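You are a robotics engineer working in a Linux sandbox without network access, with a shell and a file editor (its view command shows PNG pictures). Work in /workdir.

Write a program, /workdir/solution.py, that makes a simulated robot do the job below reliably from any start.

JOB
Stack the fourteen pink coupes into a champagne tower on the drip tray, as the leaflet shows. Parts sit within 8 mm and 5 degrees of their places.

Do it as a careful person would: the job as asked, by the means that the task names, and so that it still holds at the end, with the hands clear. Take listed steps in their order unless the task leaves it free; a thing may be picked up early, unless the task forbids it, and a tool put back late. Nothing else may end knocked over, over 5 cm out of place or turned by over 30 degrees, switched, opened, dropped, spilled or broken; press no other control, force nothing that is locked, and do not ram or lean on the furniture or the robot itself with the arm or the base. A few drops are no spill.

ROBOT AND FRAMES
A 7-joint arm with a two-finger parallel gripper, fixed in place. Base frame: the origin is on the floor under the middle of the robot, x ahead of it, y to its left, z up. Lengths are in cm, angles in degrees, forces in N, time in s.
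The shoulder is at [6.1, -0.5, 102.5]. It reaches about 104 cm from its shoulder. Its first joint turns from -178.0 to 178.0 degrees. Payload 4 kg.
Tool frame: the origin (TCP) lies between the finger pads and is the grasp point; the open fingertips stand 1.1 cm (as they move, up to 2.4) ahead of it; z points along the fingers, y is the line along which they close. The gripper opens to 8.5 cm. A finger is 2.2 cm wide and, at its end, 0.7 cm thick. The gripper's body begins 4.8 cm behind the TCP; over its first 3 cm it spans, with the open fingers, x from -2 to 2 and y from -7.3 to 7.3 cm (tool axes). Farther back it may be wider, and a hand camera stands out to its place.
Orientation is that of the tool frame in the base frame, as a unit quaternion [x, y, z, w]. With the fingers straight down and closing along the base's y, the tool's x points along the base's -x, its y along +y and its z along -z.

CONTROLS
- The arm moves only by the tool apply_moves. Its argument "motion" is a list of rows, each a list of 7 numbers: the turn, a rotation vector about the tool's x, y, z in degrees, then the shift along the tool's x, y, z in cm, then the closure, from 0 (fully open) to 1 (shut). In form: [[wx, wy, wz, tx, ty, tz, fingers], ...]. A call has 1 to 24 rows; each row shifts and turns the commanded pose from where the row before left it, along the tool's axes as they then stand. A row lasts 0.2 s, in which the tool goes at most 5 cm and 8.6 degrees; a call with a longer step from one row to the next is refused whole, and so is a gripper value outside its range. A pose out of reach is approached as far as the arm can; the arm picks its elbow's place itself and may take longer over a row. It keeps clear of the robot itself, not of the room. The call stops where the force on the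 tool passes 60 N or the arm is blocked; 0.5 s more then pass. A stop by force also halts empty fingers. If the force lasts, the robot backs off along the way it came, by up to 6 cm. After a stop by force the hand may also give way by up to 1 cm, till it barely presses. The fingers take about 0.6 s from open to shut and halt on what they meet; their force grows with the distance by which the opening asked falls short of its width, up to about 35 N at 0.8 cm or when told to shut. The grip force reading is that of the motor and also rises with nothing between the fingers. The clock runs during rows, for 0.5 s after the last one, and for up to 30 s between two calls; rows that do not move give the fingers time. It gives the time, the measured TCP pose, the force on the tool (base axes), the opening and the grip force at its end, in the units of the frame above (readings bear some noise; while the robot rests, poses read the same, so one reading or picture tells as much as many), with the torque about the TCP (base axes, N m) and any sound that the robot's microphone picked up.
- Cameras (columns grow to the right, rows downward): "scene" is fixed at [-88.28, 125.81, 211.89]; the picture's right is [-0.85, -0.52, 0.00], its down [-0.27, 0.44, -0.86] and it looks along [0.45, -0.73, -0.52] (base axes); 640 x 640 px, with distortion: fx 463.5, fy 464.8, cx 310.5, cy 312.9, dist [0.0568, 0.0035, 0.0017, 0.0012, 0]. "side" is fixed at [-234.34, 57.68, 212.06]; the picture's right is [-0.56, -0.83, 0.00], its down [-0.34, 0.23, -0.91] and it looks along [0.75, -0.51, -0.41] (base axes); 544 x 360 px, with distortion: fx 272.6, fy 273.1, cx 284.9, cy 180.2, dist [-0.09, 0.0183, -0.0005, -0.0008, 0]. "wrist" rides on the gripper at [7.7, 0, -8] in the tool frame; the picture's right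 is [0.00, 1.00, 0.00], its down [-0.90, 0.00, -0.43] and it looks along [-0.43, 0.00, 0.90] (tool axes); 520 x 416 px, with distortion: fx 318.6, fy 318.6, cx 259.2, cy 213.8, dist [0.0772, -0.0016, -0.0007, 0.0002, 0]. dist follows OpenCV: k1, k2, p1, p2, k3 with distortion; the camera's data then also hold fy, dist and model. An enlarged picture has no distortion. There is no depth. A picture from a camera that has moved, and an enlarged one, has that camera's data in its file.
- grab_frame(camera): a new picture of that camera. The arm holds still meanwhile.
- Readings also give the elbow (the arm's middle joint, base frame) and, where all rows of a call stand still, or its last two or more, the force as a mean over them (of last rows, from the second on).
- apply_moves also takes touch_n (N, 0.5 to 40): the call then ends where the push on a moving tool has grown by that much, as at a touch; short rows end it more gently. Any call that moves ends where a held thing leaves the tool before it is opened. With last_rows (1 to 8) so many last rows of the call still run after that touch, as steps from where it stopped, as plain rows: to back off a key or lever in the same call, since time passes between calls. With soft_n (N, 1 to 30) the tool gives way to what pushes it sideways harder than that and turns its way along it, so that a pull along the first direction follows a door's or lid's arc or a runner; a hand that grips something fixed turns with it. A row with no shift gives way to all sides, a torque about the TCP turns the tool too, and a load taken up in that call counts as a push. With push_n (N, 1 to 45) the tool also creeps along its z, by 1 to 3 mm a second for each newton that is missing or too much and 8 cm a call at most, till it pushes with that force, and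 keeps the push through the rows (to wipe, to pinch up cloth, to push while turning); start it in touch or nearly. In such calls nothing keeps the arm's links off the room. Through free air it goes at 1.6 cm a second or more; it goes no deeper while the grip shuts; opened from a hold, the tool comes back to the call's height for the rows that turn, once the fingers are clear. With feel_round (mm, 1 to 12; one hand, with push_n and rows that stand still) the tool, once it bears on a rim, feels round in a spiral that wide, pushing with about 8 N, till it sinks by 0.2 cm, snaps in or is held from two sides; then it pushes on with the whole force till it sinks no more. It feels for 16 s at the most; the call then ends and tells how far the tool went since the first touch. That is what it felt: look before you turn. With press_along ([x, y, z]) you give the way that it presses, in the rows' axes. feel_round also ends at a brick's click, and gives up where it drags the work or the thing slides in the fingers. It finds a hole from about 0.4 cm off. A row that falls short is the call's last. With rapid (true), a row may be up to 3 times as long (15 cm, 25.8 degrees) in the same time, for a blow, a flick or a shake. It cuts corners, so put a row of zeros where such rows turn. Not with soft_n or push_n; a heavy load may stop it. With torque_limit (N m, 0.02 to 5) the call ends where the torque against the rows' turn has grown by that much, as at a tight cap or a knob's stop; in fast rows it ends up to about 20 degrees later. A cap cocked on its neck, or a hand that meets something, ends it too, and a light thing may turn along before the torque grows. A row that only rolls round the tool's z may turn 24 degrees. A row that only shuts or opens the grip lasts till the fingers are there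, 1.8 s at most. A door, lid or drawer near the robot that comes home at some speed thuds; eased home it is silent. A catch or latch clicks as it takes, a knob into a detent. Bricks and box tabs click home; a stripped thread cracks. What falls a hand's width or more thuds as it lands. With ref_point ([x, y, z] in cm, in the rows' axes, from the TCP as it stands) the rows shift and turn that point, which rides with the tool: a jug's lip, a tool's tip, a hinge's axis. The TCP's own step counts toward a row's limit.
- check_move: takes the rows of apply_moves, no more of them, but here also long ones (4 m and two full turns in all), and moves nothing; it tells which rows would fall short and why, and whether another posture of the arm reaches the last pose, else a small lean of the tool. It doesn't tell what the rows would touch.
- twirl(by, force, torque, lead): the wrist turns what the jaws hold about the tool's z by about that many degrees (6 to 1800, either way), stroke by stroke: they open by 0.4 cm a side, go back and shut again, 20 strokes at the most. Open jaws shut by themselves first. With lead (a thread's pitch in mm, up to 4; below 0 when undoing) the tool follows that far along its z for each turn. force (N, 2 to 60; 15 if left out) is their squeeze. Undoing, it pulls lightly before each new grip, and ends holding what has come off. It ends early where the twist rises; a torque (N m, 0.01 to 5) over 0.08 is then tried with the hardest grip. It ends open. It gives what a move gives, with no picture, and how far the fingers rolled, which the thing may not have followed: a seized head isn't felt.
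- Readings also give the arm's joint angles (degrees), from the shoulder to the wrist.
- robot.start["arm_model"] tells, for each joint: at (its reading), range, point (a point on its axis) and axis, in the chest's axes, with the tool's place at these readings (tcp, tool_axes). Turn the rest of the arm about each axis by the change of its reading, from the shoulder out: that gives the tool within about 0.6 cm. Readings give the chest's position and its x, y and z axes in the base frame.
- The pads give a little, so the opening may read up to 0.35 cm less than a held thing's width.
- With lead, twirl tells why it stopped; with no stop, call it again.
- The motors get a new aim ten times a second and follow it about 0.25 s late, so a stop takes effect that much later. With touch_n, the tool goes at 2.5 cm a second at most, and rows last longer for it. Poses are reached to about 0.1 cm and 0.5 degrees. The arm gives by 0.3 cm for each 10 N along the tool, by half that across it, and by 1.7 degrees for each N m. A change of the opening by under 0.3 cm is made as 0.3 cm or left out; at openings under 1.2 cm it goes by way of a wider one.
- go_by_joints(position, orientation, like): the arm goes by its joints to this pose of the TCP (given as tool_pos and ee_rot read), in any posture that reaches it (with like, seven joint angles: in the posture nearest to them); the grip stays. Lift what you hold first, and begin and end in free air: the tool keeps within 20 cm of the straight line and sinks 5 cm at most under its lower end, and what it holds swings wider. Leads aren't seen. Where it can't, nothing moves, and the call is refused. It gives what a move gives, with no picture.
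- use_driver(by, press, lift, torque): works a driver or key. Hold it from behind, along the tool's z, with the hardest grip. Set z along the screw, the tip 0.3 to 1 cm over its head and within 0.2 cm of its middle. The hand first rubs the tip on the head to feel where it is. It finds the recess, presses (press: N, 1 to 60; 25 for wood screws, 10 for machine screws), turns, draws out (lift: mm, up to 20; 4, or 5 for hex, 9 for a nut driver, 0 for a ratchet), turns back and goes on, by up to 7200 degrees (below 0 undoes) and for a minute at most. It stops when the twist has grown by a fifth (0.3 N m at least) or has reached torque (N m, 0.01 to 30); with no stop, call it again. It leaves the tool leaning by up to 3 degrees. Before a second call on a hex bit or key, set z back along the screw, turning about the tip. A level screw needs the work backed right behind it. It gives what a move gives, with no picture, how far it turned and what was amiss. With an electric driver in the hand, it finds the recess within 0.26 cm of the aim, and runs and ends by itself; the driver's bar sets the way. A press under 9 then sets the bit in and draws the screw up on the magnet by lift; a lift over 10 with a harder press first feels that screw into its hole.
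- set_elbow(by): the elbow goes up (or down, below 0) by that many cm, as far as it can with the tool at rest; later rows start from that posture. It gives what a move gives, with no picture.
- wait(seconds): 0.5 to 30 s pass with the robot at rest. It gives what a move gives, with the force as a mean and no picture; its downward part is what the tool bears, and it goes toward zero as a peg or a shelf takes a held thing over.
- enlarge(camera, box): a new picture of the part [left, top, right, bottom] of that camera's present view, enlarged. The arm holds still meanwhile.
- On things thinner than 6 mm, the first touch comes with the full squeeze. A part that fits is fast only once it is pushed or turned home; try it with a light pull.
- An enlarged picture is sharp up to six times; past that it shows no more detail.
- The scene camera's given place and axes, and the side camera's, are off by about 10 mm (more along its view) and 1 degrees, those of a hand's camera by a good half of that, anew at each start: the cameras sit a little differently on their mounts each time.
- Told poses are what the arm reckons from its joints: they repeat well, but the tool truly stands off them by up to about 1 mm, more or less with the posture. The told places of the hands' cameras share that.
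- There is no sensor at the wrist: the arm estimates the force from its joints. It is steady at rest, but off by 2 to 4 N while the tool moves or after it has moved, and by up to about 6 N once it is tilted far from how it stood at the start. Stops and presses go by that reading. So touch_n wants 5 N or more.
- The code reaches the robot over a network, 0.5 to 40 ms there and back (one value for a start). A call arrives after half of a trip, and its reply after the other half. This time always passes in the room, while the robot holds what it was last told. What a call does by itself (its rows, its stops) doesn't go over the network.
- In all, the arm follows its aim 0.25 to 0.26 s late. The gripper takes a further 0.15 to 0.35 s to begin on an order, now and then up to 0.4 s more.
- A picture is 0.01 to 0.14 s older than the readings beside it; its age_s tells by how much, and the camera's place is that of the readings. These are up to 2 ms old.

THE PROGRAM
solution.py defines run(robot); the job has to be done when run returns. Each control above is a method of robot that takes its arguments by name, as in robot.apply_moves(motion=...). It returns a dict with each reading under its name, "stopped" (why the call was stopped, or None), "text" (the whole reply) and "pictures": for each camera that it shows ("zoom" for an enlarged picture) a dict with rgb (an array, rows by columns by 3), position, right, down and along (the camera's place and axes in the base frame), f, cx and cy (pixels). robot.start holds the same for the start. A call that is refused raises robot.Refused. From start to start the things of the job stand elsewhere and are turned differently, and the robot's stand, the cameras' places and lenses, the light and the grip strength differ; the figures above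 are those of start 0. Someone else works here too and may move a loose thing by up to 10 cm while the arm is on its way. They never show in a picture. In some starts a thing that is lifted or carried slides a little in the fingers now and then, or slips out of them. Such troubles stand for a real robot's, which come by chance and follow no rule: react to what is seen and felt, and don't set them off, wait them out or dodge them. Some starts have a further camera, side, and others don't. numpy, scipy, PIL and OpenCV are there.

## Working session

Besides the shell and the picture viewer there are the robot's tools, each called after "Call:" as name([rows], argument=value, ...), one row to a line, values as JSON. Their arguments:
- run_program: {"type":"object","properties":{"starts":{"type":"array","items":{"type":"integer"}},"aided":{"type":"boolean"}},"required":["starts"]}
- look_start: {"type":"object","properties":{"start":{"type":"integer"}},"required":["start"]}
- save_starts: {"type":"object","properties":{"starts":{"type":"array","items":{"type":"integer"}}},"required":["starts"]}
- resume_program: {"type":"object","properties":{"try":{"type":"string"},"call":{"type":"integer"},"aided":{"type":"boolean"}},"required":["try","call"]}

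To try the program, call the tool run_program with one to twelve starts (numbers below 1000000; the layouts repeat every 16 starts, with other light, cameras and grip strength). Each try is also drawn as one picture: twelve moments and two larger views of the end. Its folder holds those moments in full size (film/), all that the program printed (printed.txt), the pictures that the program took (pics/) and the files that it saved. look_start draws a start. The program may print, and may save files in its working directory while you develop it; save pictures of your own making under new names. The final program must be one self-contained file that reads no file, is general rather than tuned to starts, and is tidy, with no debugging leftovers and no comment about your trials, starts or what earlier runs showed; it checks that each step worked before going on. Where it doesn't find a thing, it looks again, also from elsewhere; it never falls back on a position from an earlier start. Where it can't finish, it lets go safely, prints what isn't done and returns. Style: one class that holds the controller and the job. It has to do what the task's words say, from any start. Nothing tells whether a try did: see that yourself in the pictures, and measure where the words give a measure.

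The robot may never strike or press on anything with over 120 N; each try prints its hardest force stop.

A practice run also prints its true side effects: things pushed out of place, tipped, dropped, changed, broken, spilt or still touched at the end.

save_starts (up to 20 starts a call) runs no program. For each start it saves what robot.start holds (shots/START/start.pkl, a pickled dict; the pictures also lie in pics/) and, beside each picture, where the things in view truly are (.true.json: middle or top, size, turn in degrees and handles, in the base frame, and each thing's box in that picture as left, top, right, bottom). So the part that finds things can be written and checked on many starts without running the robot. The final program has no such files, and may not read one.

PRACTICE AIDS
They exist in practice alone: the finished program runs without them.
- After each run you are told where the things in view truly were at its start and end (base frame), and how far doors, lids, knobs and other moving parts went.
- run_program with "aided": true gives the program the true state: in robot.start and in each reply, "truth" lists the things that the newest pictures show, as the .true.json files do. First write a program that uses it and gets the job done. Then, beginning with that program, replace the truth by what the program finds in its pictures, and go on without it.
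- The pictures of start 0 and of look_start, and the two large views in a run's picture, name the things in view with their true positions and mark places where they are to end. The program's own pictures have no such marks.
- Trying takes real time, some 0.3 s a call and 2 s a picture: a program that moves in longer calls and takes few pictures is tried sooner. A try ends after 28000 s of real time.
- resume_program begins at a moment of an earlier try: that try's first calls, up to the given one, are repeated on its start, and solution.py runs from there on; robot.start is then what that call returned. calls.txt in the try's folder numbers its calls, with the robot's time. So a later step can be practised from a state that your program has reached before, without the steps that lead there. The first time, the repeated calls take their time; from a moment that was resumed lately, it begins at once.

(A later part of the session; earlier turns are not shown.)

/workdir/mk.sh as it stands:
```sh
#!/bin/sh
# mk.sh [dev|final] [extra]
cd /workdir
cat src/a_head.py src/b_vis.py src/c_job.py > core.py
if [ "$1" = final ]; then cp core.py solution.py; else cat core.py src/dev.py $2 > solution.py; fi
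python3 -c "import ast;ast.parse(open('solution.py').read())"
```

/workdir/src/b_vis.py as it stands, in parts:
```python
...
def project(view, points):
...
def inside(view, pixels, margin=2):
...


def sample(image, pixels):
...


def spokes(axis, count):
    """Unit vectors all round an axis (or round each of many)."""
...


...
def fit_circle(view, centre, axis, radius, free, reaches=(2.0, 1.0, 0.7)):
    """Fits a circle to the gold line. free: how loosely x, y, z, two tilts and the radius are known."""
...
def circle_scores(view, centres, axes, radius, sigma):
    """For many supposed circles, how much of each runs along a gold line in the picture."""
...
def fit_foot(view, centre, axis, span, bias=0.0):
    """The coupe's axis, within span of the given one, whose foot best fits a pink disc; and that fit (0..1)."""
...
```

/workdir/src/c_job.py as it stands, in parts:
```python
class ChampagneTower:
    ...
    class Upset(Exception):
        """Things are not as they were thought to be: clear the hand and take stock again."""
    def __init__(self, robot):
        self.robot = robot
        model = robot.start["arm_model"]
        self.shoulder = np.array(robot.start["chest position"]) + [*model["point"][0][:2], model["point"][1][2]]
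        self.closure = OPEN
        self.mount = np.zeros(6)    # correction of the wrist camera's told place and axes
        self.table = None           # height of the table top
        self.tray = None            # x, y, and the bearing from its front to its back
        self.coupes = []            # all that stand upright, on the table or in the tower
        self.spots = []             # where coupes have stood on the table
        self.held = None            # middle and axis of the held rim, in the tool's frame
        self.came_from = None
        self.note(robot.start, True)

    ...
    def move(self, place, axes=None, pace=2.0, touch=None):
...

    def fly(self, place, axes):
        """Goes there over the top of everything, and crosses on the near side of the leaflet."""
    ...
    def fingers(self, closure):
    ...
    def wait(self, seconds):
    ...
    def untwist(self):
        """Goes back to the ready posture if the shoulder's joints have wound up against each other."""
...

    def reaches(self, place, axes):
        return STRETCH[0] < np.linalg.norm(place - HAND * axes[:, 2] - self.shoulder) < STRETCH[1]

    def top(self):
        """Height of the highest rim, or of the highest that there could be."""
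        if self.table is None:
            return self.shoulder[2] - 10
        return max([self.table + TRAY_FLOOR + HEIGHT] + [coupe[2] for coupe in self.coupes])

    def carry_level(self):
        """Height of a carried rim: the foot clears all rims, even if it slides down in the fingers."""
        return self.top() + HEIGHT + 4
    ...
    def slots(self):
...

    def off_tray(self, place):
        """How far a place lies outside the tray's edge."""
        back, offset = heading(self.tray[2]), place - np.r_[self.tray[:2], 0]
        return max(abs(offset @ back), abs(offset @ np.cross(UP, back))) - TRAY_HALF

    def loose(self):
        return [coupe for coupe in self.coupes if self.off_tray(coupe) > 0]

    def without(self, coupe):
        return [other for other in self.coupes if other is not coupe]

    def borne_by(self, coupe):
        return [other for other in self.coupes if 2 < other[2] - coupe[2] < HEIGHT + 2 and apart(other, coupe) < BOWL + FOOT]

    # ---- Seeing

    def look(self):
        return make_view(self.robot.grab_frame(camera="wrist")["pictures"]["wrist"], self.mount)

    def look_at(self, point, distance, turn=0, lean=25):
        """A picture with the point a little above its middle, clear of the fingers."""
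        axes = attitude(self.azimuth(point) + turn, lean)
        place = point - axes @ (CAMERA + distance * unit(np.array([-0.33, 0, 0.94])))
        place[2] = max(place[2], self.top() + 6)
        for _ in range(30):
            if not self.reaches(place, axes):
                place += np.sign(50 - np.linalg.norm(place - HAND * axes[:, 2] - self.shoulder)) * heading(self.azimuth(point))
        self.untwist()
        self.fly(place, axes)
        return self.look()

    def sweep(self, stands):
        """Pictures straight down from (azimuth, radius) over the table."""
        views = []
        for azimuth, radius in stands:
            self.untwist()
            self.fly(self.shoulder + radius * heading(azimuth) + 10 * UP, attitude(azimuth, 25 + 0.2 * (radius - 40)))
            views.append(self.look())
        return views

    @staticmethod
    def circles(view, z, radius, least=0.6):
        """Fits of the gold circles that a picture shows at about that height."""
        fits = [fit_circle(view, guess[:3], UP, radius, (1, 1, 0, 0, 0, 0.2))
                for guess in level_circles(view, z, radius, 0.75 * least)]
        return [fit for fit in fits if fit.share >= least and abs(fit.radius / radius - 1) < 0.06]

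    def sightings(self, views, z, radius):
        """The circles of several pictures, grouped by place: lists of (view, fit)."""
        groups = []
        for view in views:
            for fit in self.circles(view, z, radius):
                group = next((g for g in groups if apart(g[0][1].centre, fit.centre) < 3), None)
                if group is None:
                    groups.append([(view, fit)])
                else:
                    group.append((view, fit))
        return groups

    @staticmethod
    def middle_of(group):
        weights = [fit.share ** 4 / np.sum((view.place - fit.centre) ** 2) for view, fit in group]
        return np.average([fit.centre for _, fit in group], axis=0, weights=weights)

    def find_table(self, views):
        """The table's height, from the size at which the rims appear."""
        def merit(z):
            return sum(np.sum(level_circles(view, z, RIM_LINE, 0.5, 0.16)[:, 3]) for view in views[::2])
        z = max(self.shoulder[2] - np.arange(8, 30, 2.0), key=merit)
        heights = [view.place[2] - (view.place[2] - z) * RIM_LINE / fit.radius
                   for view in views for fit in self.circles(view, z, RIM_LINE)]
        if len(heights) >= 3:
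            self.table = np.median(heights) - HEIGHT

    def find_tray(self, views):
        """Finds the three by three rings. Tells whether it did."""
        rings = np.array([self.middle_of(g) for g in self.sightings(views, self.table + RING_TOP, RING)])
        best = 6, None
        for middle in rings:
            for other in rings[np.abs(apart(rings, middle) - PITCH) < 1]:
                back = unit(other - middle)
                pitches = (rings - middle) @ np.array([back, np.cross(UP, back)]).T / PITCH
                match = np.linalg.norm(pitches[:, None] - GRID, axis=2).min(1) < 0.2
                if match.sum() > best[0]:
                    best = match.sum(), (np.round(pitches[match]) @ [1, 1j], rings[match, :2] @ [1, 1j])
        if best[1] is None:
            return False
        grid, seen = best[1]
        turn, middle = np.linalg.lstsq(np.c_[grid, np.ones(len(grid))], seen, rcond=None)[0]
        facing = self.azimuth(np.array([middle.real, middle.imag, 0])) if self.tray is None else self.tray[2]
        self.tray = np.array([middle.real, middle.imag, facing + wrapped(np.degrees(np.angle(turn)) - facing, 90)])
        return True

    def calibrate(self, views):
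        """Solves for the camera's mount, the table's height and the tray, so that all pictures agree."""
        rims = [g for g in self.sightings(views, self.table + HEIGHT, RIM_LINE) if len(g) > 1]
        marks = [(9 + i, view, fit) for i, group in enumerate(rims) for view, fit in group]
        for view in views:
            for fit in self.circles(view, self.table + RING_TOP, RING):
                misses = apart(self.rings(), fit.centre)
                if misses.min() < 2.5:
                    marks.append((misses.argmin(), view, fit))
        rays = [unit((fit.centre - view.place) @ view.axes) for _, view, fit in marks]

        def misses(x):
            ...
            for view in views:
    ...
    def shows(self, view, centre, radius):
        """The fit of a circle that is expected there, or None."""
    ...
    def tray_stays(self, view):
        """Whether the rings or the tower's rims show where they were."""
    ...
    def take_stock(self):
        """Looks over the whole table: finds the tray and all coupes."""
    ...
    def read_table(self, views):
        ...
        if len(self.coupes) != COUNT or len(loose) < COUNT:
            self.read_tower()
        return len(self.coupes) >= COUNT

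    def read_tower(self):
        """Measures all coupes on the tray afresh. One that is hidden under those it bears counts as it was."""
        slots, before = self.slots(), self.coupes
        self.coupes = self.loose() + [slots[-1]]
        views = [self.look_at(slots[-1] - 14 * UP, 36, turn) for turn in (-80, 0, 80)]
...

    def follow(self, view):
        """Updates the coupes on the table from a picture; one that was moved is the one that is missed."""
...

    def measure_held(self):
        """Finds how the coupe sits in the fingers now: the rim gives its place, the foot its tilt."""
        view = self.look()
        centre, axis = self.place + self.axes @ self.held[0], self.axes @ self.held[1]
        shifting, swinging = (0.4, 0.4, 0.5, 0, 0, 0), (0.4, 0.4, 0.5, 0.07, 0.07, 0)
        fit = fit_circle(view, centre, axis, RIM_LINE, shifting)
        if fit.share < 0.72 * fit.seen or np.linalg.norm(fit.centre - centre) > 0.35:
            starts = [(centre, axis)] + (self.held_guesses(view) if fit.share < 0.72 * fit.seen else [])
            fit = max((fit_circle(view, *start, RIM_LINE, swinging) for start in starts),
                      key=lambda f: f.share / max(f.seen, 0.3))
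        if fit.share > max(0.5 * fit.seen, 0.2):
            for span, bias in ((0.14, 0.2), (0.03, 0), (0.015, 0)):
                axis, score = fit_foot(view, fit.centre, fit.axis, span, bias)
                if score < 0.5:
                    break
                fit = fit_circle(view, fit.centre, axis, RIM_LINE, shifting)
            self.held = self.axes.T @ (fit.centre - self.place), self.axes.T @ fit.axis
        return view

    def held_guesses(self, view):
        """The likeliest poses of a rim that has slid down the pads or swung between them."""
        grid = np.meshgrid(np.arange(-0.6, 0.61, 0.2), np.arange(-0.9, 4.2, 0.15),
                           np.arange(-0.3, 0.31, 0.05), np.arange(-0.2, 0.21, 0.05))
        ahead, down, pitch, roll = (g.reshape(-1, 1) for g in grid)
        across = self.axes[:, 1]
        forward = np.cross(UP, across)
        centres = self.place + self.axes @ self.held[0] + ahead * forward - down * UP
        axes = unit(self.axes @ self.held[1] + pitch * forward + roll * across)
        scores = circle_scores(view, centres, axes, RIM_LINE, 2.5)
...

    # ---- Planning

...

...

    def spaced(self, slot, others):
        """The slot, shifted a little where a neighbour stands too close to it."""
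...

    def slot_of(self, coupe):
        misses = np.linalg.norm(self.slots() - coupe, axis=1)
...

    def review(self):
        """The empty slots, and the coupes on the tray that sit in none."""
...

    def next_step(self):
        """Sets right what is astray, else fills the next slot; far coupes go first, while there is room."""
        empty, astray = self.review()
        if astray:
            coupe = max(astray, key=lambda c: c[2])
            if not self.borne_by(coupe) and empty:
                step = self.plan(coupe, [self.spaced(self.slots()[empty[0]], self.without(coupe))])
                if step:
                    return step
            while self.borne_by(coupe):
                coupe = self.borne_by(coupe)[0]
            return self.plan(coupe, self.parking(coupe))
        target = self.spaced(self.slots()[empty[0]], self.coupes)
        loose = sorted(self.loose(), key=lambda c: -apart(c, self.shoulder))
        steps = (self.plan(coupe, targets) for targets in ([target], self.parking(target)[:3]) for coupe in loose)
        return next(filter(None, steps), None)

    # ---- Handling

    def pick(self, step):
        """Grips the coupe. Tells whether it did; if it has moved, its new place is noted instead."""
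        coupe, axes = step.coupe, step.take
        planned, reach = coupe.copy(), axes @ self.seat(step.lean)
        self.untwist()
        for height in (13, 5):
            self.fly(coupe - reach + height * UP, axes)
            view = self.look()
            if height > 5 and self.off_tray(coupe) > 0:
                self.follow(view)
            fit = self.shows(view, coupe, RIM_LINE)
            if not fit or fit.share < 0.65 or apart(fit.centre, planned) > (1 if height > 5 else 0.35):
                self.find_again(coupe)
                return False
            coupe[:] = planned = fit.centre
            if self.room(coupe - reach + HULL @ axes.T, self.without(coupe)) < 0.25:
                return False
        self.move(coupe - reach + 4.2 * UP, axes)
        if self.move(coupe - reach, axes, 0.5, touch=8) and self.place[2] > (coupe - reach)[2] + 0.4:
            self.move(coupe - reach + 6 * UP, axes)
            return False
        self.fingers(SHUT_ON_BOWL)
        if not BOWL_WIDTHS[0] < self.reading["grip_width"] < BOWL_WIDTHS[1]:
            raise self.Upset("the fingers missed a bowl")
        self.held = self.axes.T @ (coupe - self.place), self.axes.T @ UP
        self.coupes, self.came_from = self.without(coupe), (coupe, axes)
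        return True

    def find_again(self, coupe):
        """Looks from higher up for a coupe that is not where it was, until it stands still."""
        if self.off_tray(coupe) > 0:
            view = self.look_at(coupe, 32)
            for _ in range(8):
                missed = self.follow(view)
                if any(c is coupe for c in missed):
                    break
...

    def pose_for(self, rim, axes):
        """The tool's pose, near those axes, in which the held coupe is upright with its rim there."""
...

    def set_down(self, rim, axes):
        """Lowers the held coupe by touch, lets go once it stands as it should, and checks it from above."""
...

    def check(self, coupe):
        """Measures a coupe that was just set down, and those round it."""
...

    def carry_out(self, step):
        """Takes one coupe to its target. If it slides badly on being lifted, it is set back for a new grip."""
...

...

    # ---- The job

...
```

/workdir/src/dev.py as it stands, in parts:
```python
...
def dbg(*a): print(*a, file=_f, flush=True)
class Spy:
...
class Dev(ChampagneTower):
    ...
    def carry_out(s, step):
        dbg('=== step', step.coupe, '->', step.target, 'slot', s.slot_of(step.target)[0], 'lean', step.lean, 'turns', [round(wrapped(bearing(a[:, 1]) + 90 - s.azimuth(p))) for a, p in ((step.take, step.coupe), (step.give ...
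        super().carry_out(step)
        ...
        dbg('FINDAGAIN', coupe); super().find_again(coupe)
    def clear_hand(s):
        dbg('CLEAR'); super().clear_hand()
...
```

View /workdir/v.png

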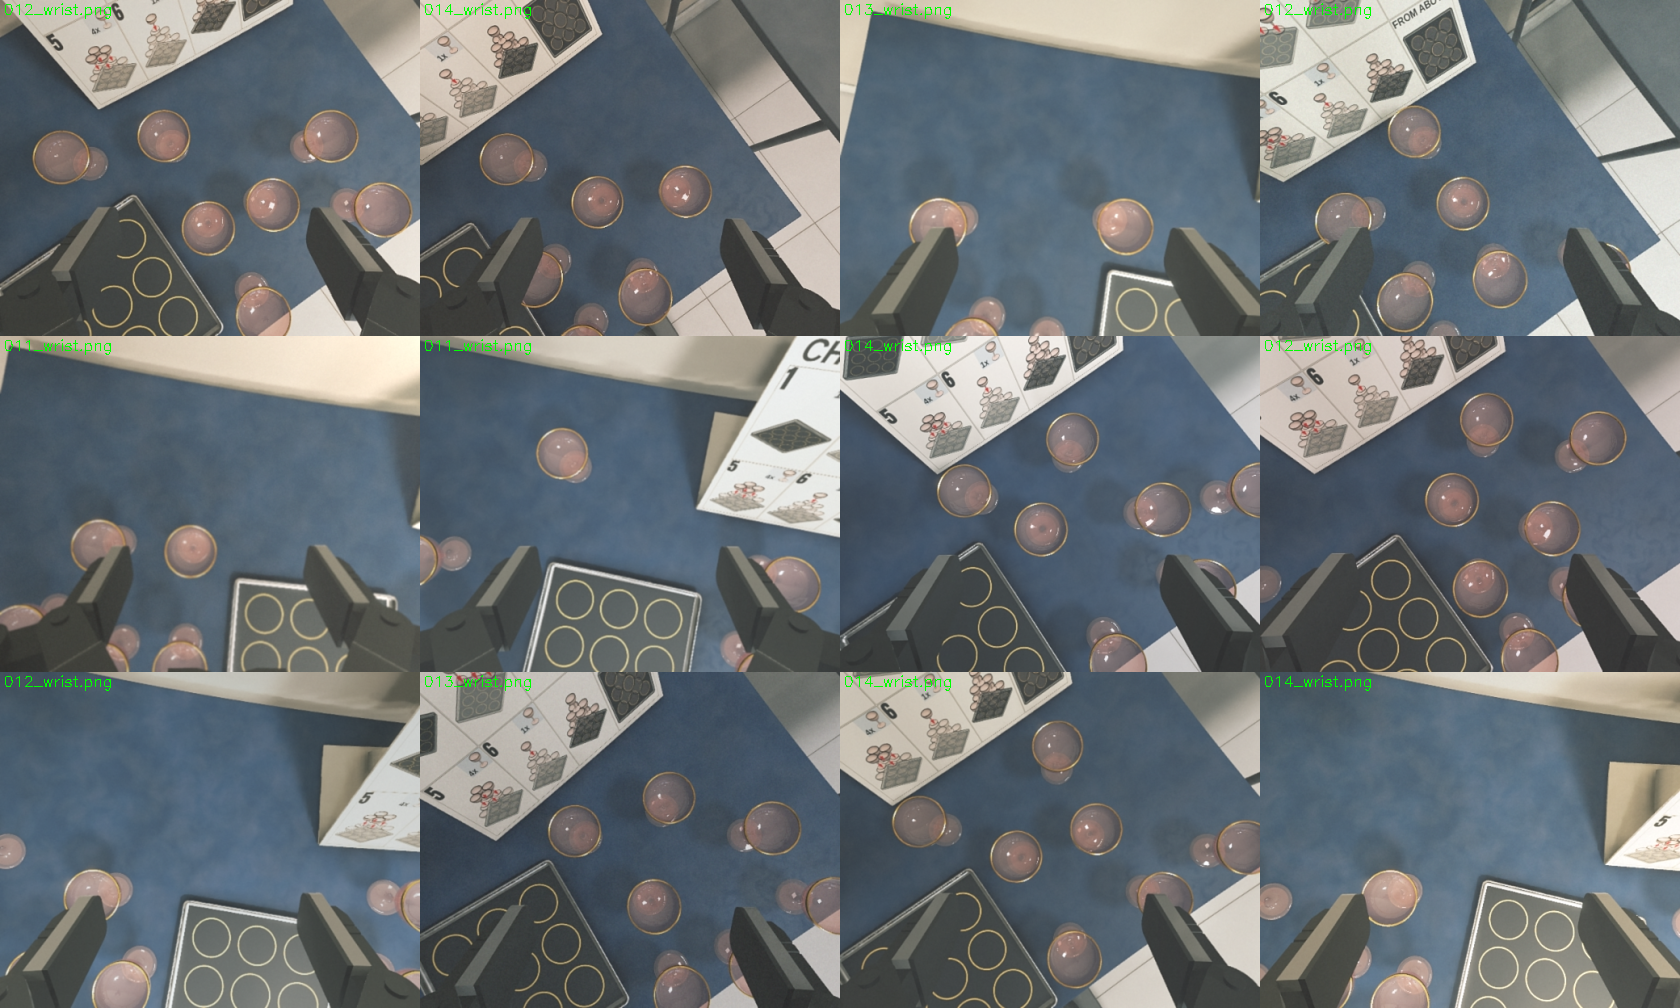

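```bash
cd /workdir && cat > src/a_head.py <<'E'
"""Stacks fourteen coupes into a 9-4-1 champagne tower on the drip tray.

The wrist camera finds the gold rims of the coupes and the gold rings of the tray. Each coupe is
taken from above by the outside of its bowl, measured again in the hand and set down by touch.
One that has fallen over is stood up again. A coupe's place is the middle of its rim, and its axis
points from the foot to the rim. Lengths are in cm, angles in degrees.
"""
from types import SimpleNamespace

import cv2
import numpy as np
from scipy.ndimage import maximum_filter
from scipy.optimize import least_squares
from scipy.spatial.transform import Rotation

UP = np.array([0.0, 0.0, 1.0])

# The coupes, the tray and the leaflet.
COUNT = 14
HEIGHT = 9.8
BOWL = 4.0              # outer radius of the bowl
FOOT = 3.22             # radius of the foot
RIM_LINE = 3.9          # radius of the gold line on the rim
LYING = 85.5            # tilt of a coupe that lies on its side
RING = 3.39             # radius of the gold rings on the tray
PITCH = 8.4             # from ring to ring
TRAY_HALF = 14.5
TRAY_FLOOR, RING_TOP, TRAY_EDGE, LEAFLET_TOP = 0.5, 0.58, 1.6, 26.5    # over the table
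GRID = np.array([[row, column] for row in (1, 0, -1) for column in (1, 0, -1)])
# The leaflet's order: back row, middle row, front row, second tier, top. In pitches and tiers.
SLOTS = np.vstack([np.c_[GRID, np.zeros(9)],
                   [[row, column, 1] for row in (0.5, -0.5) for column in (0.5, -0.5)], [[0, 0, 2]]])
SEATED = 0.4            # a coupe that stands farther from its slot is set again
SEATED_BELOW = 0.62     # the same for one that bears others

# The robot.
UPPER_ARM, FOREARM, HAND = 42.0, 31.4, 31.0
STRETCH = (28.0, 71.5)  # usable distances from the shoulder to the wrist's middle
WRIST_BEND, WRIST_TURN = 112, 140
CAMERA = np.array([7.7, 0.0, -8.0])
OPEN, SHUT_ON_BOWL = 0.0, 0.24
BOWL_WIDTHS = (7.1, 8.3)    # openings that tell of a bowl between the fingers
# Angles between the fingers and a coupe's axis: those with which it can be stood on the table,
# and those with which a lying one can only be laid elsewhere.
LEANS = (0, 10, 18, 26, 34, 42, 50, 58, 66)
LYING_LEANS = (85, -85, 70, 100, -100, -70, 115, -55)
# Points on the outside of the open hand and its camera, in the tool's frame.
HULL = np.array([[x * half, side * y, z]
                 for half, y, z in ((1.1, 4.3, 1.25), (1.1, 5.0, 1.25), (1.1, 5.15, 0), (1.1, 5.6, -1),
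                                    (1.1, 6.1, -2), (1.4, 7.0, -3.2), (2.0, 5.0, -2.85), (2.0, 7.3, -4.5),
                                    (2.0, 3.0, -4.8), (2.0, 6.5, -8), (3.8, 3.0, -8), (4.5, 3.0, -14),
                                    (4.0, 4.0, -19), (4.0, 4.0, -25), (5.0, 6.0, -31))
                 for x in (-1, 0, 1) for side in (-1, 1)]
                + [[x, y, -6.5] for x in (6, 10) for y in (-4, 0, 4)])


def rotation(vector):
    return Rotation.from_rotvec(vector).as_matrix()


def turn_of(matrix):
    return Rotation.from_matrix(matrix).as_rotvec()


def unit(vectors):
    return vectors / np.linalg.norm(vectors, axis=-1, keepdims=True)


def swing(a, b):
    """The least rotation that takes one unit vector to another."""
    return Rotation.from_quat(np.r_[np.cross(a, b), 1 + a @ b]).as_matrix()


def heading(degrees):
    return np.array([np.cos(np.radians(degrees)), np.sin(np.radians(degrees)), 0.0])


def tilted(yaw, tilt):
    """The unit vector that leans from upright towards yaw."""
    return np.sin(np.radians(tilt)) * heading(yaw) + np.cos(np.radians(tilt)) * UP


def bearing(vector):
    return np.degrees(np.arctan2(vector[1], vector[0]))


def wrapped(degrees, period=360):
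    return (degrees + period / 2) % period - period / 2


def apart(a, b):
    """Level distance between places."""
    return np.linalg.norm((np.asarray(a) - b)[..., :2], axis=-1)


def attitude(yaw, lean):
    """Tool axes: fingers down and leaning towards yaw, which is also the camera's side."""
    x, z = tilted(yaw, 90 - lean), tilted(yaw, 180 - lean)
    return np.array([x, np.cross(z, x), z]).T


E
cat >> src/b_vis.py <<'E'
def search_rim(views, centres, axes):
    """Of many supposed rims, the one that best fits all pictures once the likeliest are varied; and its score."""
    noise = np.random.default_rng(0)
    for sigma, spread in ((2.5, 0.25), (2.0, 0.15), (1.5, 0.08), (1.5, 0)):
        scores = np.mean([circle_scores(view, centres, axes, RIM_LINE, sigma) for view in views], 0)
        best = np.repeat(np.argsort(-scores)[:150], 30)
        centres = noise.normal(centres[best], spread)
        axes = unit(noise.normal(axes[best], spread / BOWL))
    return centres[0], axes[0], scores.max()


def covered(view, coupes):
    """Which pixels the coupes (pairs of place and axis) cover, with a margin."""
    mask = np.zeros(view.pink.shape, np.uint8)
    for rim, axis in coupes:
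        for part in (((0, 4.6), (2.6, 3.8), (4.6, 1.2)), ((4, 1), (HEIGHT, 1)), ((HEIGHT - 1, 1), (HEIGHT, 3.8))):
            points = np.vstack([rim - down * axis + radius * spokes(axis, 16) for down, radius in part])
            if np.all((points - view.place) @ view.axes[:, 2] > 1):
                cv2.fillConvexPoly(mask, cv2.convexHull(project(view, points).astype(np.int32)), 1)
    return mask


E
python3 - <<'E'
s=open('/workdir/src/c_job.py').read()
def between(a,b,new):
    global s
    i=s.index(a); j=s.index(b,i); s=s[:i]+new+s[j:]
s=s.replace("""        self.spots = []  ""","""        self.fallen = []            # place and axis of those that don't
        self.spots = []  """)
between("    def reaches(self","    def top(self",'''    def reaches(self, place, axes):
        """Whether the arm, with its elbow up, is long enough for that pose and its wrist bends far enough."""
        wrist = place - HAND * axes[:, 2] - self.shoulder
        span = np.linalg.norm(wrist)
        if not STRETCH[0] < span < STRETCH[1]:
            return False
        sag = np.arccos((FOREARM ** 2 + span ** 2 - UPPER_ARM ** 2) / (2 * FOREARM * span))
        forearm = tilted(bearing(wrist), np.degrees(np.arccos(wrist[2] / span) + sag))
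        return forearm @ axes[:, 2] > np.cos(np.radians(WRIST_BEND))

''')
between("    def off_tray(self","    def loose(self",'''    def off_tray(self, places):
        """How far places lie outside the tray's edge."""
        back = heading(self.tray[2])
        return np.abs((places - np.r_[self.tray[:2], 0]) @ np.array([back, np.cross(UP, back)]).T).max(-1) - TRAY_HALF

''')
between("    def without(self","    def borne_by",'''    def without(self, coupe):
        return [other for other in self.coupes if other is not coupe]

    def obstacles(self, coupe=None):
        """All but that coupe as the tops of bowl-wide columns; a fallen one makes two."""
        return self.without(coupe) + [rim - down * axis + radius * UP for rim, axis in self.fallen if rim is not coupe
                                      for down, radius in ((1, BOWL), (HEIGHT - 2, FOOT))]

''')
between("    def look_at(self","    def sweep(self",'''    def look_at(self, point, distance, turn=0, lean=25):
        """A picture with the point a little above its middle, clear of the fingers."""
        axes = attitude(self.azimuth(point) + turn, lean)
        place = point - axes @ (CAMERA + distance * unit(np.array([-0.33, 0, 0.94])))
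        place[2] = max(place[2], self.top() + 6, self.table + LEAFLET_TOP + 3)
        for _ in range(40):
            if not self.reaches(place, axes):
                place += np.sign(50 - np.linalg.norm(place - HAND * axes[:, 2] - self.shoulder)) * heading(self.azimuth(point))
        self.untwist()
        self.fly(place, axes)
        return self.look()

''')
s=s.replace('''            self.read_tower()
        return len(self.coupes) >= COUNT
''','''            self.read_tower()
        self.fallen = []
        for stray in self.strays(views)[:COUNT - len(self.coupes) + 2]:
            if len(self.coupes) + len(self.fallen) < COUNT and all(apart(rim - 3 * axis, stray) > 7 for rim, axis in self.fallen):
                self.find_fallen(stray)
        return len(self.coupes) + len(self.fallen) >= COUNT
''')
s=s.replace('''    def follow(self, view):''','''    def strays(self, views):
        """Places where the pictures show pink that no standing coupe accounts for, the likeliest first."""
        xs, ys = np.meshgrid(np.arange(-40.0, 100), np.arange(-100.0, 100))
        points = self.shoulder * [1, 1, 0] + np.stack([xs, ys, np.full_like(xs, self.table + BOWL - 0.5)], -1)
        pink, count = np.zeros_like(xs), np.full_like(xs, 0.3)
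        for view in views:
            pixels = project(view, points)
            free = inside(view, pixels) & (sample(covered(view, [(c, UP) for c in self.coupes]), pixels) == 0)
            free &= pixels[..., 1] < 0.68 * view.size[1]
            pink += free * np.clip(sample(view.pink, pixels) / 12 - 0.6, 0, 1)
            count += free
        merit = cv2.GaussianBlur(pink / count, (0, 0), 2) * (np.hypot(xs, ys) < 95)
        peaks = (merit > 0.25) & (merit == maximum_filter(merit, 13))
        return points[peaks][np.argsort(-merit[peaks])]

    def find_fallen(self, near):
        """Looks from three sides for a coupe that lies or leans near that place, and notes it."""
        stands = (-80, 45), (80, 45), (0, 48 if apart(near, self.shoulder) > 50 else 0)
        views = [self.look_at(near, 36, *stand) for stand in stands]
        draw, count = np.random.default_rng(0), 160000
        yaw = draw.uniform(0, 2 * np.pi, count)
        tilt = np.radians(np.where(draw.random(count) < 0.75, draw.normal(LYING, 6, count), draw.uniform(8, 80, count)))
        height = np.maximum(HEIGHT * np.cos(tilt) + FOOT * np.sin(tilt), BOWL) + draw.exponential(0.4, count)
        axes = np.c_[np.sin(tilt) * np.cos(yaw), np.sin(tilt) * np.sin(yaw), np.cos(tilt)]
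        centres = np.c_[draw.normal((near + 2 * axes)[:, :2], 2.2), self.table + height]
        known = np.array(self.coupes + [rim for rim, _ in self.fallen] + [self.shoulder])
        new = np.linalg.norm(centres[:, None] - known, axis=2).min(1) > BOWL
        rim, axis, score = search_rim(views, centres[new], axes[new])
        if score > 0.4:
            def pinkness(way):
                body = rim - 2.2 * way + 1.5 * spokes(way, 8)
                return sum(sample(view.pink, project(view, body[None])).mean() for view in views)
            self.fallen.append((rim, max((axis, -axis), key=pinkness)))

    def follow(self, view):''')
between("    def measure_held(self","    # ---- Planning",'''    def measure_held(self):
        """Finds how the coupe sits in the fingers now: the rim gives its place, the foot its tilt."""
        view = self.look()
        centre, axis = self.place + self.axes @ self.held[0], self.axes @ self.held[1]
        shifting, swinging = (0.4, 0.4, 0.5, 0, 0, 0), (0.4, 0.4, 0.5, 0.07, 0.07, 0)
        fit = fit_circle(view, centre, axis, RIM_LINE, shifting)
        if fit.share < 0.72 * fit.seen or np.linalg.norm(fit.centre - centre) > 0.35:
            starts = [(centre, axis), self.search_held(view)]
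            fit = max((fit_circle(view, *start, RIM_LINE, swinging) for start in starts),
                      key=lambda f: f.share / max(f.seen, 0.3))
        if fit.share > max(0.5 * fit.seen, 0.2):
            for span, bias in ((0.14, 0.2), (0.03, 0), (0.015, 0)):
                axis, score = fit_foot(view, fit.centre, fit.axis, span, bias)
                if score < 0.5:
                    break
                fit = fit_circle(view, fit.centre, axis, RIM_LINE, shifting)
            self.held = self.axes.T @ (fit.centre - self.place), self.axes.T @ fit.axis
        return view

    def search_held(self, view):
        """The likeliest pose of a rim that has slid along the pads or swung between them."""
        draw, count = np.random.default_rng(0), 30000
        centres = np.c_[draw.uniform(-1.3, 1.3, count), draw.normal(self.held[0][1], 0.08, count), draw.uniform(-3.3, 1.4, count)]
        turns = np.c_[draw.normal(0, 0.05, count), 0.12 * draw.standard_t(2, count).clip(-10, 10), draw.normal(0, 0.05, count)]
        axes = Rotation.from_rotvec(turns).apply(self.held[1])
        return search_rim([view], self.place + centres @ self.axes.T, axes @ self.axes.T)[:2]

''')
between("    @staticmethod\n    def seat(","    def spaced(self",'''    @staticmethod
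    def seat(lean):
        """Where a rim is to sit in the tool's frame: as deep in the fingers as that lean allows."""
        return np.array([np.clip(lean / 45, -0.45, 0.45), 0, -np.interp(abs(lean), (10, 34, 58, 70), (2.3, 1.8, 0.6, 0.3))])

    def room(self, points, others):
        """The least gap between points of the hand and the table, the tray and the obstacles."""
        gap = np.min(points[:, 2] - self.table - TRAY_EDGE * (np.abs(self.off_tray(points)) < 1.5))
        if not len(others):
            return gap
        beside = apart(points[:, None], np.array(others)) - BOWL
        above = points[:, None, 2] - np.array(others)[:, 2]
        return min(gap, np.where(above > 0, np.hypot(np.maximum(beside, 0), above), beside).min())

    def stance(self, rim, axis, lean, others):
        """The best axes for the hand round a rim at that lean, or None where it has no room or reach."""
        best, azimuth, frame = (0, None), self.azimuth(rim), swing(UP, axis)
        for yaw in azimuth + np.arange(-180, 180, 5):
            axes = frame @ attitude(yaw, lean)
            place = rim - axes @ self.seat(lean)
            turn, roll = abs(wrapped(bearing(axes[:, 1]) + 90 - azimuth)), abs(axes[2, 1])
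            if (turn <= WRIST_TURN and roll < 0.62 and axes[2, 2] < -0.35 and self.reaches(place, axes)
                    and self.reaches(place + max(self.carry_level() - rim[2], 4) * UP, axes)):
                room = self.room(place + HULL @ axes.T, others)
                merit = 1 + min(room, 1.5) - 0.002 * turn - roll
                if room > 0.4 and merit > best[0]:
                    best = merit, axes
        return best[1]

    def plan(self, coupe, targets, axis=UP, leans=LEANS, rest=UP):
        """The first lean with which the hand can take the coupe and put it on one of the targets."""
        others = self.obstacles(coupe)
        for lean in leans:
            take = self.stance(coupe, axis, lean, others)
            for target in targets if take is not None else ():
                give = self.stance(target, rest, lean, others)
                if give is not None:
                    return SimpleNamespace(coupe=coupe, axis=axis, lean=lean, take=take,
                                           target=target, rest=rest, give=give)
        return None

    def parking(self, coupe):
        """Free places on the table where coupes have stood before, the handiest first."""
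        others = self.obstacles(coupe) + [self.shoulder]
        free = [s for s in self.spots if self.off_tray(s) > 4.5 and apart(others, s).min() > 9.5]
        return sorted(free, key=lambda s: abs(apart(s, self.shoulder) - 58) + 0.1 * apart(s, coupe))

    def rescue(self, rim, axis):
        """A step that stands a fallen coupe up, or else one that lays it where and how that can be done."""
        spots = self.parking(rim)[:6]
        step = self.plan(rim, spots, axis)
        for spot in spots:
            for turn in (90, -90, 120, -120, 45, -45):
                rest = tilted(self.azimuth(spot) + turn, LYING)
                target = np.r_[spot[:2] + 0.5 * HEIGHT * rest[:2], self.table + BOWL]
                if step is None and self.room(np.array([target, target - HEIGHT * rest]) - 2.5 * UP, self.obstacles(rim)) > 1.4:
                    step = self.plan(rim, [target], axis, LYING_LEANS, rest)
                    if step and not any(self.stance(target, rest, lean, self.obstacles(rim)) is not None for lean in LEANS[5:8]):
                        step = None
        return step

''')
between("    def next_step(self","    # ---- Handling",'''    def next_step(self):
        """Sets right what has fallen or is astray, else fills the next slot; far coupes go first, while there is room."""
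        step = next(filter(None, (self.rescue(*fallen) for fallen in self.fallen)), None)
        empty, astray = self.review()
        if step or not (empty or astray):
            return step
        if astray:
            coupe = max(astray, key=lambda c: c[2])
            if not self.borne_by(coupe) and empty:
                step = self.plan(coupe, self.target_in(empty[0], coupe))
            while self.borne_by(coupe):
                coupe = self.borne_by(coupe)[0]
            return step or self.plan(coupe, self.parking(coupe))
        loose = sorted(self.loose(), key=lambda c: -apart(c, self.shoulder))
        for coupe in loose:
            step = step or self.plan(coupe, self.target_in(empty[0], coupe))
        for coupe in loose:
            step = step or self.plan(coupe, [s for s in self.parking(coupe)[:3] if apart(s, coupe) > 5])
        return step

''')
between("    def spaced(self","    def slot_of(self",'''    def target_in(self, index, coupe):
        """The slot, shifted a little where a neighbour stands too close, in a list; none if something is in the way."""
        slot, others = self.slots()[index], self.obstacles(coupe)
        target = slot.copy()
        for other in others * 2:
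            if abs(other[2] - slot[2]) < 2 and 6 < apart(other, target) < PITCH - 0.15:
                target[:2] = other[:2] + (PITCH - 0.15) * unit((target - other)[:2])
        target = slot + (target - slot) * min(1, 0.25 / max(apart(target, slot), 1e-6))
        blocked = any(other[2] > slot[2] - HEIGHT + 2 and apart(other, target) < 2 * BOWL - 0.4 for other in others)
        return [] if blocked else [target]

''')
between("    def pick(self","    def find_again(self",'''    def pick(self, step):
        """Grips the coupe. Tells whether it did; if it has moved, its new place is noted instead."""
        coupe, axis, axes = step.coupe, step.axis, step.take
        back = unit(UP - axes[2, 1] * axes[:, 1])
        planned, reach = coupe.copy(), axes @ self.seat(step.lean)
        self.untwist()
        for height, leeway in ((13, 1.0), (5, 0.35)):
            self.fly(coupe - reach + height * back, axes)
            view = self.look()
            if axis is not UP:
                fit = fit_circle(view, coupe, axis, RIM_LINE, (0.3, 0.3, 0.1, 0.03, 0.03, 0))
                if fit.share < 0.3:
                    raise self.Upset("a fallen coupe has rolled on")
            else:
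                if height > 5 and self.off_tray(coupe) > 0:
                    self.follow(view)
                fit = self.shows(view, coupe, RIM_LINE)
                if not fit or fit.share < 0.65 or apart(fit.centre, planned) > leeway:
                    self.find_again(coupe)
                    return False
            coupe[:] = planned = fit.centre
            if self.room(coupe - reach + HULL @ axes.T, self.obstacles(coupe)) < 0.25:
                return False
        self.move(coupe - reach + 4.2 * back, axes)
        if self.move(coupe - reach, axes, 0.5, touch=8) and self.place[2] > (coupe - reach)[2] + 0.4:
            self.move(coupe - reach + 6 * back, axes)
            return False
        self.fingers(SHUT_ON_BOWL)
        if not BOWL_WIDTHS[0] < self.reading["grip_width"] < BOWL_WIDTHS[1]:
            raise self.Upset("the fingers missed a bowl")
        self.held = self.axes.T @ (coupe - self.place) * [1, axis is UP, 1], self.axes.T @ axis
        self.coupes, self.fallen = self.without(coupe), [f for f in self.fallen if f[0] is not coupe]
        return True

''')
between("    def pose_for(self","    def set_down(self",'''    def pose_for(self, rim, axes, rest=UP):
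        """The tool's pose, near those axes, in which the held coupe has that place and axis."""
        axes = swing(axes @ self.held[1], rest) @ axes
        return rim - axes @ self.held[0], axes

    def lay_down(self, rim, axes, rest):
        """Lowers the held coupe on its side by touch, lets go and looks where it has come to rest."""
        place, axes = self.pose_for(rim, axes, rest)
        self.move(place + 2 * UP, axes, 1.0)
        self.move(place - 0.6 * UP, axes, 0.25, touch=5)
        self.held = None
        self.fingers(OPEN)
        self.move(self.aim[0] + 8 * unit(UP - axes[2, 1] * axes[:, 1]), None, 1.2)
        self.find_fallen(rim - 2 * rest)

''')
between("    def carry_out(self","    # ---- The job",'''    def put(self, rim, axes, rest):
        """Carries the held coupe over that place and puts it down there."""
        self.fly(*self.pose_for(np.r_[rim[:2], max(self.carry_level(), rim[2] + 4)], axes, rest))
        if rest is not UP:
            return self.lay_down(rim, axes, rest)
        view = self.measure_held()
        if self.off_tray(rim) < 0 and not self.tray_stays(view):
            raise self.Upset("the tray is not where it was")
        self.check(self.set_down(rim, axes))

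    def carry_out(self, step):
        """Takes one coupe to its target. If it slides badly on being lifted, it is set back for a new grip."""
        if not self.pick(step):
            return
        self.step, gripped = step, self.held
        self.move(self.aim[0] + max(self.carry_level() - step.coupe[2], 4) * UP, None, 1.2)
        self.measure_held()
        slid = np.linalg.norm(self.held[0] - gripped[0]) > 1.5 or self.held[1] @ gripped[1] < np.cos(np.radians(7))
        if slid and step.axis is UP:
            self.put(step.coupe, step.take, UP)
        else:
            self.put(step.target, step.give, step.rest)

    def clear_hand(self):
        """Puts a held coupe back where it came from, and opens the fingers."""
        if self.held:
            self.put(self.step.coupe, self.step.take, self.step.axis)
        self.fingers(OPEN)

''')
s=s.replace("        self.came_from = None\n","        self.step = None            # the step for which it was picked up\n")
open('/workdir/src/c_job.py','w').write(s)
d=open('/workdir/src/dev.py').read()
d=d.replace("    def clear_hand(s):","""    def strays(s, views):
        r = super().strays(views); dbg('STRAYS', r.round(0).tolist()); return r
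    def find_fallen(s, near):
        n = len(s.fallen); super().find_fallen(near)
        dbg('LYING', near, s.fallen[n:], [(r - 4.9 * a, np.degrees(np.arccos(a[2]))) for r, a in s.fallen[n:]], [(t['centre'], t['tilt']) for t in s.robot.truth or [] if apart(t['centre'], near) < 8])
    def clear_hand(s):""")
d=d.replace("'lean', step.lean,","'lean', step.lean, 'axis', step.axis, step.rest, 'roll %.2f' % step.take[2, 1],")
open('/workdir/src/dev.py','w').write(d)
E
cat > b2.py <<'E'
def topple(s, spy, coupe, yaw, tilt=45, drop=1.0):
    """Test helper: lets a coupe fall over towards yaw."""
    step = s.plan(coupe, [coupe.copy()])
    while not s.pick(step): step = s.plan(coupe, [coupe.copy()])
    s.move(s.aim[0] + 5 * UP, None, 1.2)
    axis = tilted(yaw, tilt)
    rim = np.r_[coupe[:2] + 3 * axis[:2], s.table + HEIGHT * axis[2] + FOOT * np.sin(np.radians(tilt)) + drop]
    place, axes = s.pose_for(rim, step.take, axis)
    s.move(place + 3 * UP, axes, 1.0); s.move(place, axes, 1.0)
    s.held = None; s.fingers(OPEN); s.move(s.aim[0] + 12 * UP, None, 2); s.wait(3)
def run(robot):
    spy = Spy(robot); s = spy.job = Dev(spy)
    try:
        s.take_stock()
        rng = np.random.default_rng(int(abs(s.tray[0]) * 1000))
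        gap = lambda c: min(apart(s.without(c), c).min(), s.off_tray(c) + 4) - 100 * (apart(c, s.shoulder) > 70 or apart(c, s.shoulder) < 45)
        for coupe in sorted(s.coupes, key=gap, reverse=True)[:3]:
            for _ in range(50):
                yaw = rng.uniform(0, 360)
                step = s.plan(coupe, [coupe.copy()])
                place, axes = coupe, swing(UP, tilted(yaw, 40)) @ step.take
                if s.reaches(place + 3 * UP, axes) and s.reaches(place - 2 * UP, axes) and s.room(place + HULL @ axes.T - 3 * UP, s.obstacles(coupe)) > 1: break
            try: topple(s, spy, coupe, yaw, 40)
            except s.Upset as e: dbg('topple', e); s.fingers(OPEN)
        dbg('TOPPLED at', spy.n)
        s.take_stock()
    finally: pickle.dump(spy.log, open('log.pkl', 'wb')); dbg('cpu', time.process_time())
E
./mk.sh dev b2.py
```

```text
(no output)
```

Call:
run_program(starts=[0,8,13], aided=true)

```text
start 0: the program ran to its end; ended at 180 s after 90 calls; force stops 0; side effects: none; picture: runs/016_start0/film.png
truly, at the start (base frame, cm): drip tray middle [45.6, 24.4, 74.8], turned -45.0 degrees; champagne coupe middle [21.7, 30.8, 78.9], turned 143.0 degrees; champagne coupe middle [28.2, 42.2, 78.9], turned 129.0 degrees; champagne coupe middle [40.0, 47.7, 78.9], turned 143.0 degrees; champagne coupe middle [12.3, 43.7, 78.9], turned 100.0 degrees; champagne coupe middle [0.0, 56.8, 78.9], turned -8.0 degrees; champagne coupe middle [42.2, 62.9, 78.9], turned 106.0 degrees; champagne coupe middle [28.7, 58.5, 78.9], turned 21.0 degrees; champagne coupe middle [80.3, -5.9, 78.9], turned -116.0 degrees; champagne coupe middle [63.2, 10.2, 78.9], turned 134.0 degrees; champagne coupe middle [70.0, 33.7, 78.9], turned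 -61.0 degrees; champagne coupe middle [52.3, 0.1, 78.9], turned -27.0 degrees; champagne coupe middle [68.4, 1.1, 78.9], turned 48.0 degrees; champagne coupe middle [75.9, 19.4, 78.9], turned 130.0 degrees; champagne coupe middle [70.6, -14.9, 78.9], turned -163.0 degrees
truly, at the end (base frame, cm): drip tray middle [45.6, 24.4, 74.8], turned -45.0 degrees; champagne coupe middle [21.7, 30.8, 78.9], turned 143.0 degrees; champagne coupe middle [28.2, 42.2, 78.9], turned 129.0 degrees; champagne coupe middle [40.0, 47.7, 78.9], turned 143.0 degrees; champagne coupe middle [12.3, 43.7, 78.9], turned 100.0 degrees; champagne coupe middle [4.1, 57.0, 78.9], turned -9.0 degrees; champagne coupe middle [42.2, 62.9, 78.9], turned 106.0 degrees; champagne coupe middle [32.1, 56.7, 78.9], turned 25.0 degrees; champagne coupe middle [80.3, -5.9, 78.9], turned -116.0 degrees; champagne coupe middle [63.2, 10.2, 78.9], turned 134.0 degrees; champagne coupe middle [70.0, 33.7, 78.9], turned -61.0 degrees; champagne coupe middle [52.3, 0.1, 78.9], turned -27.0 degrees; champagne coupe middle [68.4, 1.1, 78.9], turned 48.0 degrees; champagne coupe middle [75.9, 19.4, 78.9], turned 130.0 degrees; champagne coupe middle [73.9, -12.4, 78.9], turned -160.0 degrees

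start 8: the program ran to its end; ended at 255 s after 121 calls; force stops 0; side effects: none; picture: runs/016_start8/film.png
truly, at the start (base frame, cm): drip tray middle [44.9, 11.2, 74.8], turned -92.0 degrees; champagne coupe middle [33.0, 32.7, 78.9], turned 92.0 degrees; champagne coupe middle [44.7, 36.5, 78.9], turned -169.0 degrees; champagne coupe middle [78.4, 24.1, 78.9], turned -6.0 degrees; champagne coupe middle [33.6, 46.5, 78.9], turned 92.0 degrees; champagne coupe middle [44.3, 58.4, 78.9], turned -93.0 degrees; champagne coupe middle [58.1, 43.3, 78.9], turned 117.0 degrees; champagne coupe middle [30.9, 61.9, 78.9], turned 24.0 degrees; champagne coupe middle [33.0, -12.6, 78.9], turned 77.0 degrees; champagne coupe middle [50.4, -11.7, 78.9], turned 7.0 degrees; champagne coupe middle [64.7, -13.6, 78.9], turned -36.0 degrees; champagne coupe middle [32.9, -23.5, 78.9], turned 91.0 degrees; champagne coupe middle [44.5, -25.8, 78.9], turned 10.0 degrees; champagne coupe middle [52.1, -36.4, 78.9], turned 2.0 degrees; champagne coupe middle [34.3, -39.5, 78.9], turned -159.0 degrees; leaflet middle [83.4, -21.6, 87.3], turned -91.0 degrees
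truly, at the end (base frame, cm): drip tray middle [44.9, 11.2, 74.8], turned -92.0 degrees; champagne coupe middle [33.0, 32.7, 78.9], turned 92.0 degrees; champagne coupe middle [44.7, 36.5, 78.9], turned -169.0 degrees; champagne coupe middle [78.4, 24.1, 78.9], turned -6.0 degrees; champagne coupe middle [33.6, 46.5, 78.9], turned 92.0 degrees; champagne coupe middle [42.9, 56.2, 77.6], turned -29.0 degrees; champagne coupe middle [60.7, 40.5, 78.9], turned 113.0 degrees; champagne coupe middle [30.9, 61.9, 78.9], turned 24.0 degrees; champagne coupe middle [33.0, -12.6, 78.9], turned 77.0 degrees; champagne coupe middle [50.4, -11.7, 78.9], turned 7.0 degrees; champagne coupe middle [64.7, -13.6, 78.9], turned -36.0 degrees; champagne coupe middle [32.9, -23.5, 78.9], turned 91.0 degrees; champagne coupe middle [44.5, -25.8, 78.9], turned 10.0 degrees; champagne coupe middle [52.1, -36.4, 78.9], turned 2.0 degrees; champagne coupe middle [35.5, -41.2, 77.6], turned -159.0 degrees

start 13: the program crashed; ended at 287 s after 127 calls; force stops 0; side effects: none; picture: runs/016_start13/film.png
truly, at the start (base frame, cm): drip tray middle [48.1, 27.7, 74.8], turned -48.0 degrees; champagne coupe middle [21.4, 31.9, 78.9], turned 130.0 degrees; champagne coupe middle [30.2, 40.6, 78.9], turned 140.0 degrees; champagne coupe middle [41.1, 53.1, 78.9], turned 131.0 degrees; champagne coupe middle [12.7, 41.1, 78.9], turned -18.0 degrees; champagne coupe middle [21.1, 49.9, 78.9], turned 151.0 degrees; champagne coupe middle [23.4, 69.1, 78.9], turned -81.0 degrees; champagne coupe middle [8.4, 60.5, 78.9], turned -165.0 degrees; champagne coupe middle [52.9, 1.0, 78.9], turned -42.0 degrees; champagne coupe middle [64.4, 7.0, 78.9], turned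 -132.0 degrees; champagne coupe middle [73.5, 20.9, 78.9], turned 115.0 degrees; champagne coupe middle [58.6, -9.0, 78.9], turned 127.0 degrees; champagne coupe middle [69.5, -18.5, 78.9], turned 34.0 degrees; champagne coupe middle [79.1, -8.4, 78.9], turned -44.0 degrees
truly, at the end (base frame, cm): drip tray middle [48.1, 27.7, 74.8], turned -48.0 degrees; champagne coupe middle [21.4, 31.9, 78.9], turned 130.0 degrees; champagne coupe middle [30.2, 40.6, 78.9], turned 140.0 degrees; champagne coupe middle [39.6, 51.8, 77.6], turned 142.0 degrees; champagne coupe middle [12.7, 41.1, 78.9], turned -18.0 degrees; champagne coupe middle [21.1, 49.9, 78.9], turned 151.0 degrees; champagne coupe middle [23.4, 69.1, 78.9], turned -81.0 degrees; champagne coupe middle [3.5, 55.2, 77.6], turned -133.0 degrees; champagne coupe middle [52.9, 1.0, 78.9], turned -42.0 degrees; champagne coupe middle [64.4, 7.0, 78.9], turned -132.0 degrees; champagne coupe middle [73.5, 20.9, 78.9], turned 115.0 degrees; champagne coupe middle [58.6, -9.0, 78.9], turned 127.0 degrees; champagne coupe middle [67.1, -15.8, 77.6], turned 88.0 degrees; champagne coupe middle [79.1, -8.4, 78.9], turned -44.0 degrees
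Traceback (most recent call last):
  File "solution.py", line 1062, in run
    s.take_stock()
    ~~~~~~~~~~~~^^
  File "solution.py", line 586, in take_stock
    while not self.read_table(views) and further:
              ~~~~~~~~~~~~~~~^^^^^^^
  File "solution.py", line 1000, in read_table
    r = super().read_table(views); dbg('STOCK', r, len(views), len(s.coupes), np.array(s.coupes).round(1).tolist()); return r
  File "solution.py", line 611, in read_table
    self.find_fallen(stray)
    ~~~~~~~~~~~~~~~~^^^^^^^
  File "solution.py", line 1024, in find_fallen
    n = len(s.fallen); super().find_fallen(near)
                       ~~~~~~~~~~~~~~~~~~~^^^^^^
  File "solution.py", line 644, in find_fallen
    views = [self.look_at(near, 36, *stand) for stand in stands]
             ~~~~~~~~~~~~^^^^^^^^^^^^^^^^^^
  File "solution.py", line 474, in look_at
    self.fly(place, axes)
    ~~~~~~~~^^^^^^^^^^^^^
  File "solution.py", line 375, in fly
    self.send(poses)
    ~~~~~~~~~^^^^^^^
  File "solution.py", line 336, in send
    raise self.Upset("the arm fell short of a pose")
<run_path>.ChampagneTower.Upset: the arm fell short of a pose
```

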